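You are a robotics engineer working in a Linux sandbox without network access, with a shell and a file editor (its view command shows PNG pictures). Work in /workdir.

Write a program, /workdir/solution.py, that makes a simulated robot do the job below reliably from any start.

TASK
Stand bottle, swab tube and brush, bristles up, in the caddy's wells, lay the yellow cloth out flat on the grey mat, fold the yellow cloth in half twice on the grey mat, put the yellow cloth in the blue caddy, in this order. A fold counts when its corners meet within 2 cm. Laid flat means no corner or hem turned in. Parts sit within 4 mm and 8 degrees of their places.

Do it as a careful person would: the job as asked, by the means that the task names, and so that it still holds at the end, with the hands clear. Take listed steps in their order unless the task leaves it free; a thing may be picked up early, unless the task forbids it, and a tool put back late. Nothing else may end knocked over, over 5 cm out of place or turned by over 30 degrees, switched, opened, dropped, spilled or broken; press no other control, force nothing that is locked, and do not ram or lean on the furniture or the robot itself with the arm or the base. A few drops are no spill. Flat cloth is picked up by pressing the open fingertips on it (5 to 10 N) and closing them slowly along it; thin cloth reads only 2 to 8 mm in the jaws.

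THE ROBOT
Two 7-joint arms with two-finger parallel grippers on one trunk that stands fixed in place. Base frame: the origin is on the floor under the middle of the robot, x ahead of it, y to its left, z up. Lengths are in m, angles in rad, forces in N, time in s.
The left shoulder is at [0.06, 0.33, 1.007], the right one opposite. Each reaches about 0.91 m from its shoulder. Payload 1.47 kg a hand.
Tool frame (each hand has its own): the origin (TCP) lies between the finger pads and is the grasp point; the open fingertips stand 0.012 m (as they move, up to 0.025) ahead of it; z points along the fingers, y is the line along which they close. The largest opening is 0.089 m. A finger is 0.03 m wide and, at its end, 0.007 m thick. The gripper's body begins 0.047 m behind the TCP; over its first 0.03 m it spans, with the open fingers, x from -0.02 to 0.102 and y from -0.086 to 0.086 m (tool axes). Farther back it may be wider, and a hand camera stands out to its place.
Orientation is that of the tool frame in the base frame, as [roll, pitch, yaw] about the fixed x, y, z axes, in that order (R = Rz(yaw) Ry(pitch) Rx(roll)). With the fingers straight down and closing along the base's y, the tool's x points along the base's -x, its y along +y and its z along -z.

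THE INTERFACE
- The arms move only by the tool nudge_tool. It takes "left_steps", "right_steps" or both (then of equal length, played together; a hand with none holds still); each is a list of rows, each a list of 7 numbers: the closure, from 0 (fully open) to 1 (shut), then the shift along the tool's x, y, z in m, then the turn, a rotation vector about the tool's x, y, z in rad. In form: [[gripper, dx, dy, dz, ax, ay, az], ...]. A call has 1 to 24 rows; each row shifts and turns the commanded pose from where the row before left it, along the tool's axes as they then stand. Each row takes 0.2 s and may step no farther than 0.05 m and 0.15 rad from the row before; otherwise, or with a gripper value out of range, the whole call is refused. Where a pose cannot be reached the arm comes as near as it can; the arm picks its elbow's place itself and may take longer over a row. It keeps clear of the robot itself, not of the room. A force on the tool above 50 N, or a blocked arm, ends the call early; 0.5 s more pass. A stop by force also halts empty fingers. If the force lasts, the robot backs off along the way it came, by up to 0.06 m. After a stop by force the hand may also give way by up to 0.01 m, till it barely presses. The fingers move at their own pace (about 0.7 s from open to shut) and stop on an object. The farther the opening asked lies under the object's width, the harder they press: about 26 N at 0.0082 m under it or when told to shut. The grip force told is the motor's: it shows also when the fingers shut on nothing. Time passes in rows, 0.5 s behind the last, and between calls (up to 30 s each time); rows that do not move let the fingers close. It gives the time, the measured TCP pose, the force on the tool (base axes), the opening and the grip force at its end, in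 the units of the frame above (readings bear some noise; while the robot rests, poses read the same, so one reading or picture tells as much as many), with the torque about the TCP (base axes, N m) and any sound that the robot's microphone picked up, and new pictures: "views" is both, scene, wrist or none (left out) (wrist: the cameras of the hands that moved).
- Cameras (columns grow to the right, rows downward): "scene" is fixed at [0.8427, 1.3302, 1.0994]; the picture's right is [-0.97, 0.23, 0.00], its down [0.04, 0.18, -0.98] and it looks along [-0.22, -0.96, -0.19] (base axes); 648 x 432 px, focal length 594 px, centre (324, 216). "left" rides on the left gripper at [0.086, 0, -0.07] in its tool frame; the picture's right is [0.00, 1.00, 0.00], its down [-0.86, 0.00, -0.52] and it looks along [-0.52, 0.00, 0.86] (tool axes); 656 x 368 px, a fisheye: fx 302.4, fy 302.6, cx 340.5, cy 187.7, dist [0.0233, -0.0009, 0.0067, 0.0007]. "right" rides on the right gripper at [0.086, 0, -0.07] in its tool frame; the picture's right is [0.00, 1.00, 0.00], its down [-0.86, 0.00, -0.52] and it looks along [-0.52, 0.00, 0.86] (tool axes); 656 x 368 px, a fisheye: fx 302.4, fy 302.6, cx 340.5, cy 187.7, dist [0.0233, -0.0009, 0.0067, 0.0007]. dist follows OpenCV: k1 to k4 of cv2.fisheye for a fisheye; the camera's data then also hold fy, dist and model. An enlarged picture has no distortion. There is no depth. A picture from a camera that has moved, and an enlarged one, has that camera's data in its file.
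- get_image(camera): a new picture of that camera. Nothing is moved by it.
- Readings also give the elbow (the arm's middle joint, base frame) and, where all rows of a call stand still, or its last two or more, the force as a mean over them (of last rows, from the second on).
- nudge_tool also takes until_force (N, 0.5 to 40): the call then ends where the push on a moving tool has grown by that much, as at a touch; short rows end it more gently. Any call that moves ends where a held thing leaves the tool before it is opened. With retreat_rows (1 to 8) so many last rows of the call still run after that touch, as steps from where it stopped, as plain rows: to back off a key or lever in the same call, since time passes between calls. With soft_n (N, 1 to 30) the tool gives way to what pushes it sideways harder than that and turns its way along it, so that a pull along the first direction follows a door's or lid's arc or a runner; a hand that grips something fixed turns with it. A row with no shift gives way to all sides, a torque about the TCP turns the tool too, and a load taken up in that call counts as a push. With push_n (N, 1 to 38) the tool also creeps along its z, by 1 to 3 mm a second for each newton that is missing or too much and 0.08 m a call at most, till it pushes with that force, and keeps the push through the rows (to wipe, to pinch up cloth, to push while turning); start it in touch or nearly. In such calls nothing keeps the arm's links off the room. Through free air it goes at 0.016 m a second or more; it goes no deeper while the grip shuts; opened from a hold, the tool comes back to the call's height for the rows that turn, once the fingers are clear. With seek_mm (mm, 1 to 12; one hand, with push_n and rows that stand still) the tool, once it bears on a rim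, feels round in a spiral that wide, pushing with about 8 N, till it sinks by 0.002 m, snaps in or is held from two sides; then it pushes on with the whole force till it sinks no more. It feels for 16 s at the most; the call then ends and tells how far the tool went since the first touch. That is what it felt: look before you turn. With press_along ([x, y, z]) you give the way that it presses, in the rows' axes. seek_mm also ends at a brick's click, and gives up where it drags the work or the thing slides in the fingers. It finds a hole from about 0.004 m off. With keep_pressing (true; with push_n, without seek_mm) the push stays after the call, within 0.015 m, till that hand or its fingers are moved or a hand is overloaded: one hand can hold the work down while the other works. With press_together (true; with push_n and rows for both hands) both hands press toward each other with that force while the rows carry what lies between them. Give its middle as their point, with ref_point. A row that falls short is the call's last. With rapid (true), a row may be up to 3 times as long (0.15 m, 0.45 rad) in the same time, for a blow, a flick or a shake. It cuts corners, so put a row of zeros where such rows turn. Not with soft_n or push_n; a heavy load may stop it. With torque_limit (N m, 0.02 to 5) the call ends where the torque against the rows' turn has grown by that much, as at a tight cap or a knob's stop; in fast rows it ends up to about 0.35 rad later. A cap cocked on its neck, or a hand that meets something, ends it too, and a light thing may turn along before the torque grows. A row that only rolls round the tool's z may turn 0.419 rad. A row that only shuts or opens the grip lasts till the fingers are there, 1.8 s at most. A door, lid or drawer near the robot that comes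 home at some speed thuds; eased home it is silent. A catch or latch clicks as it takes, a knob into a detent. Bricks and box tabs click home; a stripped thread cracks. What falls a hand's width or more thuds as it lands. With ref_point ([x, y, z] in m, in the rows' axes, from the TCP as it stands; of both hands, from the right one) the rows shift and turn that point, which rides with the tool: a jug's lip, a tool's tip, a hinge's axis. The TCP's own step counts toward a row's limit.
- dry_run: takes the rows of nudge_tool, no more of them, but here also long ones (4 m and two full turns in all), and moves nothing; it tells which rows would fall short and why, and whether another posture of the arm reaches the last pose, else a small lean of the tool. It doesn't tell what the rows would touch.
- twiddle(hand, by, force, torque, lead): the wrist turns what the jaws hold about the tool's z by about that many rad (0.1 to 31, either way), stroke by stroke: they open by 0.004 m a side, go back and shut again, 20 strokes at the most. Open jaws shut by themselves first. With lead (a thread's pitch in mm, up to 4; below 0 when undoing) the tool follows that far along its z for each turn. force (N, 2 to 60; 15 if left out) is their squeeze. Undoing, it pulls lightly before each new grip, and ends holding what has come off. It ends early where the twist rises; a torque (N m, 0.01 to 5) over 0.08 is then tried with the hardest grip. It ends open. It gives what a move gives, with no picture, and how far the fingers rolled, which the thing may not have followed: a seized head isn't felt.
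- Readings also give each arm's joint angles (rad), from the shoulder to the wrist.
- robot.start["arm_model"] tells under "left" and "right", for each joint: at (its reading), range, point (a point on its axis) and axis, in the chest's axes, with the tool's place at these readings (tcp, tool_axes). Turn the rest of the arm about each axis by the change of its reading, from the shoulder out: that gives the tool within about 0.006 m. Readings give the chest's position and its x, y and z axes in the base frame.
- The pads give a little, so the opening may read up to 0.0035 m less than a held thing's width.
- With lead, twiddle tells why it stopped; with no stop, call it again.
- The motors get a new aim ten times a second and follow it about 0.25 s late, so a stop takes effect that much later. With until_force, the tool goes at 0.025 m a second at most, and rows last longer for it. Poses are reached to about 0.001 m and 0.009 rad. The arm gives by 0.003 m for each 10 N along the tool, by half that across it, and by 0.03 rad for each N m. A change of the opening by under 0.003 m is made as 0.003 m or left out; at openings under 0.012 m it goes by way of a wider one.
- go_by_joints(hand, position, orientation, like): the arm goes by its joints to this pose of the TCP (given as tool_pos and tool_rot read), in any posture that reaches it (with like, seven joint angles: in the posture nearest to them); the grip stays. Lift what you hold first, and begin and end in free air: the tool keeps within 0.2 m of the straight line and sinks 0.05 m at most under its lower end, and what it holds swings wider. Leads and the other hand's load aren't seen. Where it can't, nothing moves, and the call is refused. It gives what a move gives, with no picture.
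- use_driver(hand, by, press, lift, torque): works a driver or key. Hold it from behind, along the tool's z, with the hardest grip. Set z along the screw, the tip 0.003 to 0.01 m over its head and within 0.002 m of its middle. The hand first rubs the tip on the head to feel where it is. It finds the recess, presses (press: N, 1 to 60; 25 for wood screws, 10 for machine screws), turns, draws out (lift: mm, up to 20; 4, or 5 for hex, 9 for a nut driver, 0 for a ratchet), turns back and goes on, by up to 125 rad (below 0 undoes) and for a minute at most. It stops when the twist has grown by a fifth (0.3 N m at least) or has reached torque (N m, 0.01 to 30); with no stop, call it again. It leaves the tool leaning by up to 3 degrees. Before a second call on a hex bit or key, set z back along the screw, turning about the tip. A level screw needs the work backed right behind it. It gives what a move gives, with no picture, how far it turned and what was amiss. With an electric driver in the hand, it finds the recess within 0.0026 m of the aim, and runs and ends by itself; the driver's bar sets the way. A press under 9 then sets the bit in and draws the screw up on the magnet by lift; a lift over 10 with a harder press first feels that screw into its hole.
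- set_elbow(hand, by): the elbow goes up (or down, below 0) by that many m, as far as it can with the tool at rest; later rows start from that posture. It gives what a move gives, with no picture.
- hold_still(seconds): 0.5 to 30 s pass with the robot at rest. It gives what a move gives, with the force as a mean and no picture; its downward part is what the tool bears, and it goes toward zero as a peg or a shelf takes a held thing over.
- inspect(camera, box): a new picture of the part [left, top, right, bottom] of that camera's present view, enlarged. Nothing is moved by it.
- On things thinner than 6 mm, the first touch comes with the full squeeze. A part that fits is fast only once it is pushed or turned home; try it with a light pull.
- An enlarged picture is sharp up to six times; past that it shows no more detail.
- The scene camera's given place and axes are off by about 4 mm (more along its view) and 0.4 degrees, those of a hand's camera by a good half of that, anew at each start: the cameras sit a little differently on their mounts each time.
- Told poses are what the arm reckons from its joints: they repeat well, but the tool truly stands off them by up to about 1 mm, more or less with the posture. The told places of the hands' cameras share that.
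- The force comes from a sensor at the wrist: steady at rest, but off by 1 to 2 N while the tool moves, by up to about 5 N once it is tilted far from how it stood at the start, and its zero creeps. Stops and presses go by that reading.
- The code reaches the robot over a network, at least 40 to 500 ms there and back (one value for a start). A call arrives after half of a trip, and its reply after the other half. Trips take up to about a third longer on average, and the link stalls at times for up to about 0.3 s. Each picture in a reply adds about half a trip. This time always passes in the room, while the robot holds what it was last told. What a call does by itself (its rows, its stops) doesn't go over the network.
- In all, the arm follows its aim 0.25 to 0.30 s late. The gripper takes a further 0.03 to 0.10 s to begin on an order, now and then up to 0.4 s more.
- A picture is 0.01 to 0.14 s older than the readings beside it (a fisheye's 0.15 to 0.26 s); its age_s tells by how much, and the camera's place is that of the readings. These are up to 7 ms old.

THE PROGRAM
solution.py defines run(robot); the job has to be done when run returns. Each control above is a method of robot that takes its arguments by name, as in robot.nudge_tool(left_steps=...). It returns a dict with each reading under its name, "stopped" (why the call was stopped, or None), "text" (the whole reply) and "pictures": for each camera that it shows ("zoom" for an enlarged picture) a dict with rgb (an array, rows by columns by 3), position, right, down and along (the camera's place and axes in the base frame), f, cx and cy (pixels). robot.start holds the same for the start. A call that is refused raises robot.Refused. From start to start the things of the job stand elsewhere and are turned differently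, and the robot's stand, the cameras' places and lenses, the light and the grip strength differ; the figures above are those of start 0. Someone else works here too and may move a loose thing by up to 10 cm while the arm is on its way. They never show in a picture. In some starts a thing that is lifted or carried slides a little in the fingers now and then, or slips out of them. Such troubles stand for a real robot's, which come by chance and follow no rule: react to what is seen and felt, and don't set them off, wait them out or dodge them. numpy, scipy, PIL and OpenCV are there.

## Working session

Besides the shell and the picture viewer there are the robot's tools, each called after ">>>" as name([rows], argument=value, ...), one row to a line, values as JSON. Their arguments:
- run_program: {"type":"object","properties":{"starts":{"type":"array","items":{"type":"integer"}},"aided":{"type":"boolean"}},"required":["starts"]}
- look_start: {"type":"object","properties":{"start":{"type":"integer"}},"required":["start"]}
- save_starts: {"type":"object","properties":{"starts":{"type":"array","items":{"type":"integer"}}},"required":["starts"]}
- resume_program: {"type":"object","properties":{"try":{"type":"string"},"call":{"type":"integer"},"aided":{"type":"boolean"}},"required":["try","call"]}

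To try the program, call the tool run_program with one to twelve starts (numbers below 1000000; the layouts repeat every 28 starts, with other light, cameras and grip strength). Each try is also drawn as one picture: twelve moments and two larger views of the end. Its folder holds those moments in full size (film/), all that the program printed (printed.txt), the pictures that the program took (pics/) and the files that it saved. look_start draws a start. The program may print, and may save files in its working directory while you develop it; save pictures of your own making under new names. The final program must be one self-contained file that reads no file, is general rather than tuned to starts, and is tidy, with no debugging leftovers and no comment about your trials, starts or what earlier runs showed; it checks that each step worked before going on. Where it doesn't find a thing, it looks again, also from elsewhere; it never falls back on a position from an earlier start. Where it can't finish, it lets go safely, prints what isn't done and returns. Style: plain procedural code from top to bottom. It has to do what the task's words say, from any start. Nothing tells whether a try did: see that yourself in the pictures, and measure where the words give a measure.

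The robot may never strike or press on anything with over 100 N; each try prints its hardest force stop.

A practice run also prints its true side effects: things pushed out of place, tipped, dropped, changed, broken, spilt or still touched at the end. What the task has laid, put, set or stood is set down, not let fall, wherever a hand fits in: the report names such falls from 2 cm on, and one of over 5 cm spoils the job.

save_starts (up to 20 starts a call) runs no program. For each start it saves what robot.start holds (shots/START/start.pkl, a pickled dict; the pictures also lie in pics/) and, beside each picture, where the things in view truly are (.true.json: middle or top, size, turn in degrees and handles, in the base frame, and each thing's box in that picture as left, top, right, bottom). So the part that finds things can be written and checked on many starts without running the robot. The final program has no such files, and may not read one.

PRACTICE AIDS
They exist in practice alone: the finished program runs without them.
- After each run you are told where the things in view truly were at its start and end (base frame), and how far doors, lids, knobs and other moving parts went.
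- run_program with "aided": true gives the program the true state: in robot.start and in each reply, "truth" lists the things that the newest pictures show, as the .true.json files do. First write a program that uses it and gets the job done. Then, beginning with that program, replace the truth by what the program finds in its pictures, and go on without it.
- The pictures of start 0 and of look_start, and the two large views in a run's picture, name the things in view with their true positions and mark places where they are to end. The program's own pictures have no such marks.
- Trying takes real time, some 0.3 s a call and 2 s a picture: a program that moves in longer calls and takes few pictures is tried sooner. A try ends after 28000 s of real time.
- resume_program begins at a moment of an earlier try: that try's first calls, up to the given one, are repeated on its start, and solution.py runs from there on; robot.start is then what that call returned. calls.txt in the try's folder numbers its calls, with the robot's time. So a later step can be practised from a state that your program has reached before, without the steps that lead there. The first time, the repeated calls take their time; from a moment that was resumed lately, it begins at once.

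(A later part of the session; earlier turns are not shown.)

```bash
cd /workdir; ls; wc -l src/*; cat src/base.py
```

```text
out
pics
runs
shots
solution.py
src
start0
tools
  326 src/base.py
  186 src/bench.py
   34 src/dev.py
   26 src/e1.py
   24 src/e2.py
   16 src/e3.py
   17 src/e4.py
   12 src/e5.py
    9 src/e6.py
  469 src/items.py
 1119 total
"""Stand bottle, swab tube and brush in the caddy, then spread, fold and put away the yellow cloth."""
import cv2
import numpy as np
from scipy import ndimage, optimize
from scipy.spatial.transform import Rotation as Rot

HANDS = ("left", "right")
SHOULDER = {"left": np.array([0.06, 0.33, 1.007]), "right": np.array([0.06, -0.33, 1.007])}
UP = np.array([0.0, 0.0, 1.0])
OPEN = 0.089
CAMERA = np.array([0.086, 0.0, -0.07])  # a hand camera's place in its tool frame
LOOK_TILT = 0.545  # the tool's lean at which its camera looks straight down

NOW = {}  # the newest readings
GRIP = {}  # the closure last asked of each hand
RIG = {}  # the robot and what has been measured of its cameras
WORLD = {}  # what has been measured of the bench


class Trouble(Exception):
    """A step cannot be finished."""


# ---------------------------------------------------------------- geometry

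def vec(*parts):
    return np.hstack(parts).astype(float)


def norm(v):
    return float(np.linalg.norm(v))


def unit(v):
    return np.asarray(v, float) / max(norm(v), 1e-9)


def toward(angle):
    return np.array([np.cos(angle), np.sin(angle)])


def bearing(v):
    return float(np.arctan2(v[1], v[0]))


def wrap(angle):
    return (angle + np.pi) % (2 * np.pi) - np.pi


def cross(a, b):
    return a[..., 0] * b[..., 1] - a[..., 1] * b[..., 0]


def rotv(v):
    return Rot.from_rotvec(v).as_matrix()


def lean(heading, tilt):
    """Tool axes with the camera toward heading, the fingers leaning that way by tilt and closing level."""
    return rotv([0, 0, heading]) @ rotv([0, -tilt, 0]) @ np.diag([1.0, -1.0, -1.0])


def outward(hand, xy):
    return bearing(np.asarray(xy)[:2] - SHOULDER[hand][:2])


def spare_reach(hand, p, R):
    """How far the arm is from being stretched out at this tool pose."""
    back = p - 0.247 * R[:, 2] - SHOULDER[hand]
    return 0.649 - norm(back - 0.076 * unit(back - (back @ R[:, 2]) * R[:, 2]))


def tip_ahead(opening):
    """How far the fingertips stand ahead of the TCP."""
    return float(np.interp(opening, [0, 0.022, 0.045, 0.067, OPEN], [0.0246, 0.025, 0.0236, 0.0195, 0.0123]))


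def tip_drop(R, opening):
    """How far the fingertips' lowest corner lies under the TCP."""
    return -R[2, 2] * tip_ahead(opening) + 0.015 * abs(R[2, 0])


def closure(opening):
    return 1 - opening / OPEN


def gap_to_segment(p, a, b):
    t = np.clip((p - a) @ (b - a) / max((b - a) @ (b - a), 1e-12), 0, 1)
    return np.linalg.norm(p - a - np.multiply.outer(t, b - a), axis=-1)


# ---------------------------------------------------------------- motion

def call(name, **args):
    reply = getattr(RIG["robot"], name)(**args)
    NOW.update(reply)
    return reply


def pose(hand):
    return vec(NOW[hand + "_tool_pos"]), Rot.from_euler("xyz", NOW[hand + "_tool_rot"]).as_matrix()


def width(hand):
    return NOW[hand + "_gripper_width"]


def play(rows, **options):
    """Play rows for one or both hands; returns why they were stopped, or None."""
    total = len(next(iter(rows.values())))
    size = int(np.ceil(total / np.ceil(total / 24)))
    for k in range(0, total, size):
        part = {h + "_steps": np.array(rows[h][k:k + size], float).tolist() for h in rows}
        if call("nudge_tool", **part, **options)["stopped"]:
            break
    return NOW["stopped"]


def move(paths, step=0.045, turn=0.14, rest=0, **options):
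    """Follow paths, hand -> [(position, axes), ...]; two hands pass their n-th poses together."""
    at = {h: pose(h) for h in paths}
    rows = {h: [] for h in paths}
    for k in range(max(len(path) for path in paths.values())):
        goal = {h: path[min(k, len(path) - 1)] for h, path in paths.items()}
        spin = {h: Rot.from_matrix(at[h][1].T @ goal[h][1]).as_rotvec() for h in paths}
        n = int(max(max(norm(goal[h][0] - at[h][0]) / step, norm(spin[h]) / turn) for h in paths)) + 1
        for h in paths:
            p, R = at[h]
            for _ in range(n):
                rows[h].append([GRIP[h], *(R.T @ (goal[h][0] - p) / n), *(spin[h] / n)])
                R = R @ rotv(spin[h] / n)
            at[h] = goal[h]
    for h in paths:
        rows[h] += [[GRIP[h], 0, 0, 0, 0, 0, 0]] * rest
    return play(rows, **options)


def go(hand, p, R=None, **options):
    return move({hand: [(p, pose(hand)[1] if R is None else R)]}, **options)


def shift(hand, by, **options):
    return go(hand, pose(hand)[0] + by, **options)


def jaws(hands, to, rows=1, **options):
    """Bring the closure of one hand, or of several, to a value in so many rows."""
    steps = {}
    for h in [hands] if isinstance(hands, str) else hands:
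        steps[h] = [[g, 0, 0, 0, 0, 0, 0] for g in np.linspace(GRIP[h], to, rows + 1)[1:]]
        GRIP[h] = to
    return play(steps, **options)


def within_reach(hand, p, R):
    """p, drawn toward the shoulder as far as the arm needs."""
    p = vec(p)
    while spare_reach(hand, p, R) < 0.012 and norm((p - SHOULDER[hand])[:2]) > 0.3:
        p[:2] -= 0.004 * toward(outward(hand, p))
    return p


def twist(hand, p, R):
    """How far the camera's side is turned from pointing away from the shoulder."""
    return wrap(bearing(np.cross(UP, R[:, 1])) - outward(hand, p))


def unwind(hand, p, R):
    """Go to a pose by the joints, into the plain posture: elbow up, wrist untwisted."""
    like = [outward(hand, p), 0.1, 0.0, 2.0, 0.0, 0.8, -twist(hand, p, R)]
    try:
        call("go_by_joints", hand=hand, position=p.tolist(), orientation=Rot.from_matrix(R).as_euler("xyz").tolist(), like=like)
    except RIG["robot"].Refused:
        go(hand, p, R)


def travel(hand, p, R, over=0.17, **options):
    """Go to a pose by a way that keeps the TCP so far over the bench between its ends."""
    p0, R0 = pose(hand)
    z = WORLD["table"] + over
    way = [(within_reach(hand, vec(p0[:2], z), R0), R0)] if p0[2] < z - 0.005 else []
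    high = within_reach(hand, vec(p[:2], max(p[2], z)), R)
    last = [(p, R)] if norm(p - high) > 0.001 else []
    if abs(twist(hand, p, R)) < 1.7 and abs(twist(hand, p, R) - twist(hand, p0, R0)) < 2.4:
        if move({hand: way + [(high, R)] + last}, **options) or norm(pose(hand)[0] - p) < 0.01:
            return NOW["stopped"]
        print('travel fell short', hand, pose(hand)[0], p, NOW[hand + "_joint angles"])  # DEV
        p0, R0 = pose(hand)
        way = [(within_reach(hand, vec(p0[:2], z), R0), R0)] if p0[2] < z - 0.005 else []
    if way:
        move({hand: way})
    unwind(hand, high, R)
    return move({hand: [(p, R)]}, **options)


def view_pose(hand, xy, height, heading=None):
    """The tool pose that puts the hand's camera so high over xy, or as near as the arm reaches."""
    R = lean(outward(hand, xy) if heading is None else heading, LOOK_TILT)
    return within_reach(hand, vec(xy[:2], WORLD["table"] + height) - R @ CAMERA, R), R


def park_pose(hand):
    xy = vec(0.50, 0.50 if hand == "left" else -0.36)
    return vec(xy, WORLD["table"] + 0.26), lean(0, LOOK_TILT)


def park(hand, plain=False):
    """Send a hand to its own side; its arm is untwisted there if asked, or if it needs it."""
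    if norm(pose(hand)[0] - park_pose(hand)[0]) > 0.02:
        travel(hand, *park_pose(hand))
    joints = NOW[hand + "_joint angles"]
    print('park', hand, joints)  # DEV
    if plain or max(abs(joints[2]), abs(joints[4]), abs(joints[6])) > 1.6:
        unwind(hand, *park_pose(hand))


def other(hand):
    return "right" if hand == "left" else "left"


def make_room(hand, xy):
    """Send the other hand away if it is near where this one is going."""
    if gap_to_segment(pose(other(hand))[0][:2], pose(hand)[0][:2], xy[:2]) < 0.36:
        park(other(hand))


# ---------------------------------------------------------------- pictures

def picture(hand):
    """A picture from a hand at rest, with the measured error of its mount taken out."""
    cam = dict(call("get_image", camera=hand)["pictures"][hand], tool=pose(hand), opening=width(hand))
    return corrected(cam, RIG[hand])


def corrected(cam, error):
    """error: the camera's shift and turn in the tool frame and the share by which its focal length is off."""
    R = cam["tool"][1]
    turn = rotv(R @ error[3:6])
    out = dict(cam, position=cam["position"] + R @ error[:3], f=cam["f"] * (1 + error[6]), fy=cam["fy"] * (1 + error[6]))
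    out.update({k: turn @ cam[k] for k in ("right", "down", "along")})
    return out


def look(hand, xy, height, heading=None):
    make_room(hand, xy)
    GRIP[hand] = 0.0
    travel(hand, *view_pose(hand, xy, height, heading), over=min(0.17, height - 0.104), rest=2)
    return picture(hand)


def project(cam, points):
    d = np.asarray(points, float) - cam["position"]
    x, y, z = d @ cam["right"], d @ cam["down"], d @ cam["along"]
    r = np.hypot(x, y)
    a = np.arctan2(r, z)
    s = a * np.polyval([*cam["dist"][::-1], 1], a * a) / np.maximum(r, 1e-9)
    return np.stack([cam["cx"] + cam["f"] * x * s, cam["cy"] + cam["fy"] * y * s], -1)


def clear_view(cam):
    """The pixels that the hand's own fingers do not hide."""
    mask = np.ones(cam["rgb"].shape[:2], np.uint8)
    p, R = cam["tool"]
    half, tip = cam["opening"] / 2, tip_ahead(cam["opening"])
    for side in (-1, 1):
        for x, y0, y1, z0, z1 in ((0.017, -0.002, 0.01, tip - 0.03, tip + 0.002), (0.018, -0.002, 0.016, tip - 0.06, tip - 0.022),
                                  (0.022, -0.002, 0.04, tip - 0.09, tip - 0.045)):
            box = np.array([[a, side * (half + b), c] for a in (-x, x) for b in (y0, y1) for c in (z0, z1)])
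            cv2.fillConvexPoly(mask, cv2.convexHull(project(cam, p + box @ R.T).astype(np.int32)), 0)
    v, u = np.indices(mask.shape)
    mask[np.hypot(u - cam["cx"], v - cam["cy"]) > 1.08 * cam["f"]] = 0
    return mask


def balanced(cam):
    """The picture scaled so that the white bench reads about 1 in each colour."""
    rgb = cv2.GaussianBlur(cam["rgb"], (0, 0), 0.6).astype(np.float32)
    flat = rgb[::3, ::3].reshape(-1, 3)
    pale = flat[flat.min(1) > 0.68 * flat.max(1)]
    return rgb / pale[pale.sum(1) >= np.percentile(pale.sum(1), 85)].mean(0)


def top_view(cam, z, centre, half, res):
    """The picture as a map of the level plane at z: rows go along x, columns along y."""
    half = np.broadcast_to(half, 2)
    origin = np.asarray(centre)[:2] - half
    X, Y = np.meshgrid(*(origin[i] + res * np.arange(int(2 * half[i] / res) + 1) for i in range(2)), indexing="ij")
    uv = project(cam, np.dstack([X, Y, np.full_like(X, z)])).astype(np.float32)
    rgb = cv2.remap(balanced(cam), uv, None, cv2.INTER_LINEAR)
    seen = cv2.remap(clear_view(cam), uv, None, cv2.INTER_NEAREST) > 0
    return {"rgb": rgb, "seen": seen, "origin": origin, "res": res, "z": z, "eye": cam["position"]}


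def places(view, mask):
    return view["origin"] + view["res"] * np.argwhere(mask)


def sample(view, layer, xy):
    index = np.moveaxis((np.asarray(xy) - view["origin"]) / view["res"], -1, 0)
    return ndimage.map_coordinates(np.asarray(layer, np.float32), index, order=1)


def coloured(view, colour):
    hue, sat, val = cv2.split(cv2.cvtColor(view["rgb"], cv2.COLOR_RGB2HSV))
    mid, span, least = {"red": (0, 16, 0.4), "brown": (32, 16, 0.3), "yellow": (45, 17, 0.3), "cloth": (48, 8, 0.62),
                        "green": (135, 35, 0.25), "blue": (220, 22, 0.35)}[colour]
    return view["seen"] & (np.abs((hue - mid + 180) % 360 - 180) < span) & (sat > least) & (val > 0.1)


def patches(view, mask, least):
    """The connected parts of a mask that cover at least so many square metres, largest first."""
    labels, count = ndimage.label(mask)
    areas = np.bincount(labels.ravel(), minlength=count + 1)[1:] * view["res"] ** 2
    return [labels == k + 1 for k in np.argsort(-areas) if areas[k] >= least]


def opened(view, mask, size):
    n = 2 * int(size / view["res"] / 2) + 1
    return cv2.morphologyEx(mask.astype(np.uint8), cv2.MORPH_OPEN, cv2.getStructuringElement(cv2.MORPH_ELLIPSE, (n, n))) > 0


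def box_of(points):
    """Middle, direction of the long side, length and breadth of the least rectangle round points."""
    c = cv2.boxPoints(cv2.minAreaRect((points * 1000).astype(np.float32))).astype(float) / 1000
    a, b = sorted((c[1] - c[0], c[2] - c[1]), key=norm, reverse=True)
    return c.mean(0), unit(a), norm(a), norm(b)
```

```bash
cd /workdir; cat src/bench.py; cat src/dev.py; cat src/e5.py; cat tools/build.py; cat tools/off.py
```

```text
# ---------------------------------------------------------------- the caddy and the mat

BLOCK = 0.04  # height of the caddy's block of wells
WELL_AT = np.array([0.0695, 0.0, -0.06])  # bottle, tube and brush well along that block
WELL_RADIUS = np.array([0.021, 0.0142, 0.008])
TRAY_BACK = 0.136  # from the row of wells to the middle of the tray
CADDY = (0.272, 0.216)
MAT = 0.356
BENCH = (np.array([0.74, 0.1]), np.array([0.3, 0.66]))  # middle and half size of the region searched


def rim_contrast(view, shade, middles, radius):
    """How much darker the picture gets across circles about middles; poor if any side lacks the step."""
    ring = toward(np.linspace(0, 2 * np.pi, 48, endpoint=False)).T
    gap = max(0.0008, 1.2 * view["res"])
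    outer, inner = (middles[..., None, :] + (radius + d) * ring for d in (gap, -gap))
    step = np.clip(sample(view, shade, outer) - sample(view, shade, inner), -0.3, 0.45)
    return (step * (sample(view, view["seen"], outer) > 0.5)).mean(-1)


def blue_shade(view):
    return cv2.GaussianBlur(np.log(view["rgb"][..., 2] + 0.03), (0, 0), 0.0003 / view["res"])


def spot_wells(cam):
    """Search a wide view for the row of wells; returns their rough places with the rim's height, or None."""
    best = (0.1, None)
    for z in WORLD["table"] + BLOCK + np.array([0, -0.02, 0.02]):
        wide = top_view(cam, z, *BENCH, 0.003)
        for patch in patches(wide, coloured(wide, "blue"), 0.015)[:2]:
            middle = places(wide, patch).mean(0)
            view = top_view(cam, z, middle, 0.2, 0.001)
            shade = blue_shade(view)
            inside = ndimage.binary_erosion(ndimage.binary_fill_holes(coloured(view, "blue")), iterations=8)
            fit = np.full((3, *inside.shape), -0.3, np.float32)
            for k in range(3):
                fit[k][inside] = rim_contrast(view, shade, places(view, inside), WELL_RADIUS[k])
            near = ndimage.maximum_filter(fit, (1, 5, 5))
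            peaks = (fit[1] == near[1]) & (fit[1] > 0.06)
            ways = toward(np.linspace(0, 2 * np.pi, 240, endpoint=False)).T
            for xy in places(view, peaks):
                score = np.min([sample(view, near[k], xy + WELL_AT[k] * ways) for k in range(3)], 0)
                if score.max() > best[0]:
                    way = unit(ways[score > 0.98 * score.max()].mean(0))
                    best = (score.max(), np.array([vec(xy + at * way, z) for at in WELL_AT]))
    return best[1]


def fit_well(cam, guess, radius, within=0.008):
    """The middle of the well's rim near guess, or None."""
    view = top_view(cam, guess[2], guess, radius + within + 0.006, 0.00025)
    shade = blue_shade(view)
    offsets = np.arange(-within, within, 0.0006)
    grid = guess[:2] + np.dstack(np.meshgrid(offsets, offsets)).reshape(-1, 2)
    start = vec(grid[np.argmax(rim_contrast(view, shade, grid, radius))], radius) * 1000
    found = optimize.minimize(lambda v: -rim_contrast(view, shade, v[:2] / 1000, v[2] / 1000), start, method="Nelder-Mead",
                              options={"initial_simplex": start + np.vstack([np.zeros(3), 0.5 * np.eye(3)]), "xatol": 0.02})
    ring = found.x[:2] / 1000 + (radius + 0.002) * toward(np.linspace(0, 6.2, 32)).T
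    if -found.fun < 0.15 or abs(found.x[2] / 1000 - radius) > 0.0025 or sample(view, coloured(view, "blue"), ring).mean() < 0.8:
        return None
    return vec(found.x[:2] / 1000, guess[2])


def survey_poses(hand):
    """Wide views of the bench, the hand's own half first."""
    side = 1 if hand == "left" else -1
    for x, y, turn in ((0.61, 0.3, 0), (0.54, 0.16, 0), (0.70, 0.42, 0), (0.62, 0.05, -0.5), (0.56, 0.48, 0.3)):
        yield vec(x, 0.12 + side * y), 0.37, side * turn


def find_caddy(hand="right"):
    for xy, height, heading in survey_poses(hand):
        wells = spot_wells(look(hand, xy, height, heading))
        if wells is not None:
            return wells
    raise Trouble("the caddy was not found")


def calibrate_on_wells(hand="right"):
    """Look at the wells from several sides; solve for their places and for the error of the camera's mount."""
    for _ in range(3):
        wells = find_caddy(hand)
        sights = []
        for k, height, turn in ((1, 0.27, 0.0), (0, 0.2, -0.95), (1, 0.19, 0.0), (2, 0.2, 0.95)):
            cam = look(hand, wells[k], height, outward(hand, wells[k]) + turn)
            found = [fit_well(cam, wells[j], WELL_RADIUS[j], 0.012) for j in range(3)]
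            sights += [(cam, j, project(cam, found[j])) for j in range(3) if found[j] is not None]
        if len(sights) < 9:
            continue
        spread = vec([0.003] * 3, [0.005] * 3, 0.01)

        def misfit(v):
            points = np.column_stack([v[7:13].reshape(3, 2), np.full(3, v[13])])
            pixels = [project(corrected(cam, v[:7] * spread), points[j]) - uv for cam, j, uv in sights]
            return vec(*pixels, 0.5 * v[:7], (v[13] - WORLD["table"] - BLOCK) / WORLD["table_doubt"])

        found = optimize.least_squares(misfit, vec(np.zeros(7), wells[:, :2].ravel(), wells[0, 2]), loss="soft_l1", x_scale="jac")
        if np.percentile(np.abs(found.fun), 85) < 2:
            RIG[hand] = found.x[:7] * spread
            WORLD["wells"] = np.column_stack([found.x[7:13].reshape(3, 2), np.full(3, found.x[13])])
            print("calib", RIG[hand], WORLD["wells"], np.abs(found.fun).max(), len(sights))  # DEV
            return
    raise Trouble("the caddy's wells could not be measured")


def tray():
    """The middle of the caddy's tray and the direction from there to the wells."""
    wells = WORLD["wells"][:, :2]
    row = unit(wells[0] - wells[2])
    ahead = vec(row[1], -row[0])
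    return wells[1] + 0.0075 * row - TRAY_BACK * ahead, ahead


def find_wells_again(hand="right"):
    """Place the wells anew by the caddy's outline, which shows also when they are filled."""
    middle, ahead = tray()
    for xy, height, heading in [(middle + 0.02 * ahead, 0.37, 0.0), *survey_poses(hand)]:
        view = top_view(look(hand, xy, height, heading), WORLD["table"] + 0.03, *BENCH, 0.0015)
        for patch in patches(view, opened(view, coloured(view, "blue"), 0.003), 0.02):
            middle, way, length, breadth = box_of(places(view, patch))
            print('caddy box', middle, way, length, breadth)  # DEV
            if abs(length - CADDY[0]) < 0.02 and abs(breadth - CADDY[1]) < 0.02:
                ahead = way * np.sign(way @ ahead)
                WORLD["wells"][:, :2] = middle + (TRAY_BACK - 0.028) * ahead + np.outer(WELL_AT - 0.0075, [-ahead[1], ahead[0]])
                return
    raise Trouble("the caddy was not found")


def fit_mat(cam):
    """Middle and turn of the grey mat, from the darker square on the white bench; None if it is not in view."""
    view = top_view(cam, WORLD["table"] + 0.002, *BENCH, 0.002)
    _, sat, val = cv2.split(cv2.cvtColor(view["rgb"], cv2.COLOR_RGB2HSV))
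    shade = cv2.GaussianBlur(np.log(val + 0.03), (0, 0), 0.7)
    plain = view["seen"] & (sat < 0.25)
    along = np.linspace(-0.46, 0.46, 24) * MAT

    def edges(v, gap):
        middle, turn = v[..., None, :2], v[..., None, 2]
        steps = []
        for k in range(4):
            n = np.stack([np.cos(turn + k * np.pi / 2), np.sin(turn + k * np.pi / 2)], -1)
            line = middle + along[:, None] * (n[..., ::-1] * [-1, 1])
            outer, inner = line + (MAT / 2 + gap) * n, line + (MAT / 2 - gap) * n
            usable = (sample(view, plain, outer) > 0.9) & (sample(view, plain, inner) > 0.9)
            steps.append((np.clip(sample(view, shade, outer) - sample(view, shade, inner), -0.2, 0.35) * usable).mean(-1))
        return np.array(steps)

    axes = [np.arange(m - h + 0.15, m + h - 0.15, 0.012) for m, h in zip(*BENCH)] + [np.arange(-0.75, 0.8, 0.075)]
    grid = np.stack(np.meshgrid(*axes), -1).reshape(-1, 3)
    v = grid[np.argmax(edges(grid, 0.012).sum(0))]
    for gap, size in ((0.008, 0.003), (0.004, 0.001)):
        grid = v + size * np.stack(np.meshgrid(*[np.arange(-4, 5)] * 3), -1).reshape(-1, 3) * [1, 1, 4]
        score = edges(grid, gap).sum(0)
        v = grid[score > 0.99 * score.max()].mean(0)
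    return v if np.sort(edges(v, 0.005))[1] > 0.1 else None


def find_mat(hand="right"):
    """Find the mat, and the bench's near edge beside it."""
    for xy, height, heading in [(vec(0.68, 0.04), 0.38, 0.0), *survey_poses(hand)]:
        cam = look(hand, xy, height, heading)
        mat = fit_mat(cam)
        if mat is not None:
            view = top_view(cam, WORLD["table"], mat, 0.35, 0.003)
            white = patches(view, view["seen"] & (view["rgb"].min(2) > 0.72), 0.002)
            WORLD.update(mat=mat, edge=min([mat[0] - MAT / 2] + [np.percentile(places(view, m)[:, 0], 0.5) for m in white[:2]]))
            return
    raise Trouble("the grey mat was not found")


def on_mat(x, y):
    """The base-frame place of a point given from the mat's middle, along the mat's sides."""
    mat = WORLD["mat"]
    return mat[:2] + x * toward(mat[2]) + y * toward(mat[2] + np.pi / 2)


def feel_height(hand, xy):
    """Touch the bare mat at xy with a fingertip; returns the height of its top."""
    GRIP[hand] = closure(0.022)
    R = lean(outward(hand, xy), 0)
    travel(hand, vec(xy, WORLD["table"] + 0.06), R)
    if not shift(hand, -0.07 * UP, step=0.005, until_force=4):
        raise Trouble("the mat was not felt where it was seen")
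    z = pose(hand)[0][2] - tip_ahead(width(hand))
    shift(hand, 0.05 * UP)
    return z
import pickle as _pk, time as _tm, os as _os
np.set_printoptions(precision=4, suppress=True, linewidth=200)

_print=print
def print(*a):
    with open('log.txt','a') as f: _print(*a,file=f)


def show(tag, hand=None):
    s = f"[{NOW['time']:.1f}] {tag} stop={(NOW.get('stopped') or '')[:70]}"
    for h in ([hand] if hand else HANDS):
        s += f" | {h[0]} p={pose(h)[0]} w={width(h):.4f} gf={NOW[h+'_gripper_force']} F={NOW[h+'_ft_force']}"
    print(s)


def truth(name):
    for t in NOW.get("truth", []) or []:
        if name in t["name"]:
            return t


def cl(tag):
    t=truth('cloth')
    if t: print('   ',tag,'own',str(t.get('own_corners')).replace(' ',''),'open',t.get('lies_open'),'top',t.get('top_z'), {k:v for k,v in t.items() if k not in ('name','centre','corners','own_corners','lies_open','top_z','box')} or '')
    return t


def dev_begin(robot, **world):
    RIG.update(robot=robot, left=np.zeros(7), right=np.zeros(7))
    NOW.update(robot.start)
    WORLD.update(table=0.74, table_doubt=0.001)
    WORLD.update(world)
    for h in HANDS:
        GRIP[h] = 1.0 if NOW[h + "_gripper_force"] > 4 else float(np.clip(1 - NOW[h + "_gripper_width"] / OPEN, 0, 1))
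def run(robot):
    dev_begin(robot, done=[], things={}, heap=np.zeros((0,4)))
    t0=_tm.time()
    try:
        get_ready()
        print(WORLD['things'])
        for name in ITEMS:
            put_away(name); show('done '+name); print(_tm.time()-t0)
        print(WORLD['wells']); find_wells_again(); print(WORLD['wells'])
    except Trouble as e:
        _print('TROUBLE',e)
    park('right'); park('left')
import sys,pickle
model=pickle.load(open('/workdir/shots/0/start.pkl','rb'))['arm_model']
out=''
for f in sys.argv[1:]:
    s=open(f'/workdir/src/{f}.py').read()
    if f=='dev': s=s.replace('%r',repr(pickle.dumps(model)),1)
    out+=s+'\n\n'
open('/workdir/solution.py','w').write(out.rstrip()+'\n')
compile(out,'solution.py','exec')
# offline access to the program's functions and to saved pictures
import json,glob,numpy as np,cv2,os
from PIL import Image
from scipy.spatial.transform import Rotation as Rot
def use(g,*names):
    for n in names: exec(compile(open(f'/workdir/src/{n}.py').read(),n,'exec'),g)
    g['WORLD'].update(table=0.74,table_doubt=0.001); np.set_printoptions(precision=4,suppress=True,linewidth=200)
C=np.array([[0,1,0],[-0.8567,0,-0.5158],[-0.5158,0,0.8567]])
def load(path,opening=0.089):
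    cam=json.load(open(path.replace('.png','.json')))
    cam={k:(np.array(v) if isinstance(v,list) else v) for k,v in cam.items()}
    cam['rgb']=np.array(Image.open(path).convert('RGB'))
    R=np.array([cam['right'],cam['down'],cam['along']]).T@C
    cam['tool']=(cam['position']-R@np.array([0.086,0,-0.07]),R); cam['opening']=opening
    return cam
def u8(view):
    im=np.clip(view['rgb']*215,0,255).astype(np.uint8); im[~view['seen']]//=2; im[~view['seen'],0]+=90; return np.ascontiguousarray(im)
def px(view,xy):
    r,c=(np.asarray(xy)[:2]-view['origin'])/view['res']; return int(round(c)),int(round(r))
def sheet(ims,cols,path='/workdir/out/t.jpg'):
    h=max(i.shape[0] for i in ims); w=max(i.shape[1] for i in ims)
    m=np.zeros((h*((len(ims)+cols-1)//cols),w*cols,3),np.uint8)
    for k,i in enumerate(ims): m[k//cols*h:k//cols*h+i.shape[0],k%cols*w:k%cols*w+i.shape[1]]=i
    Image.fromarray(m).save(path,quality=90)
```

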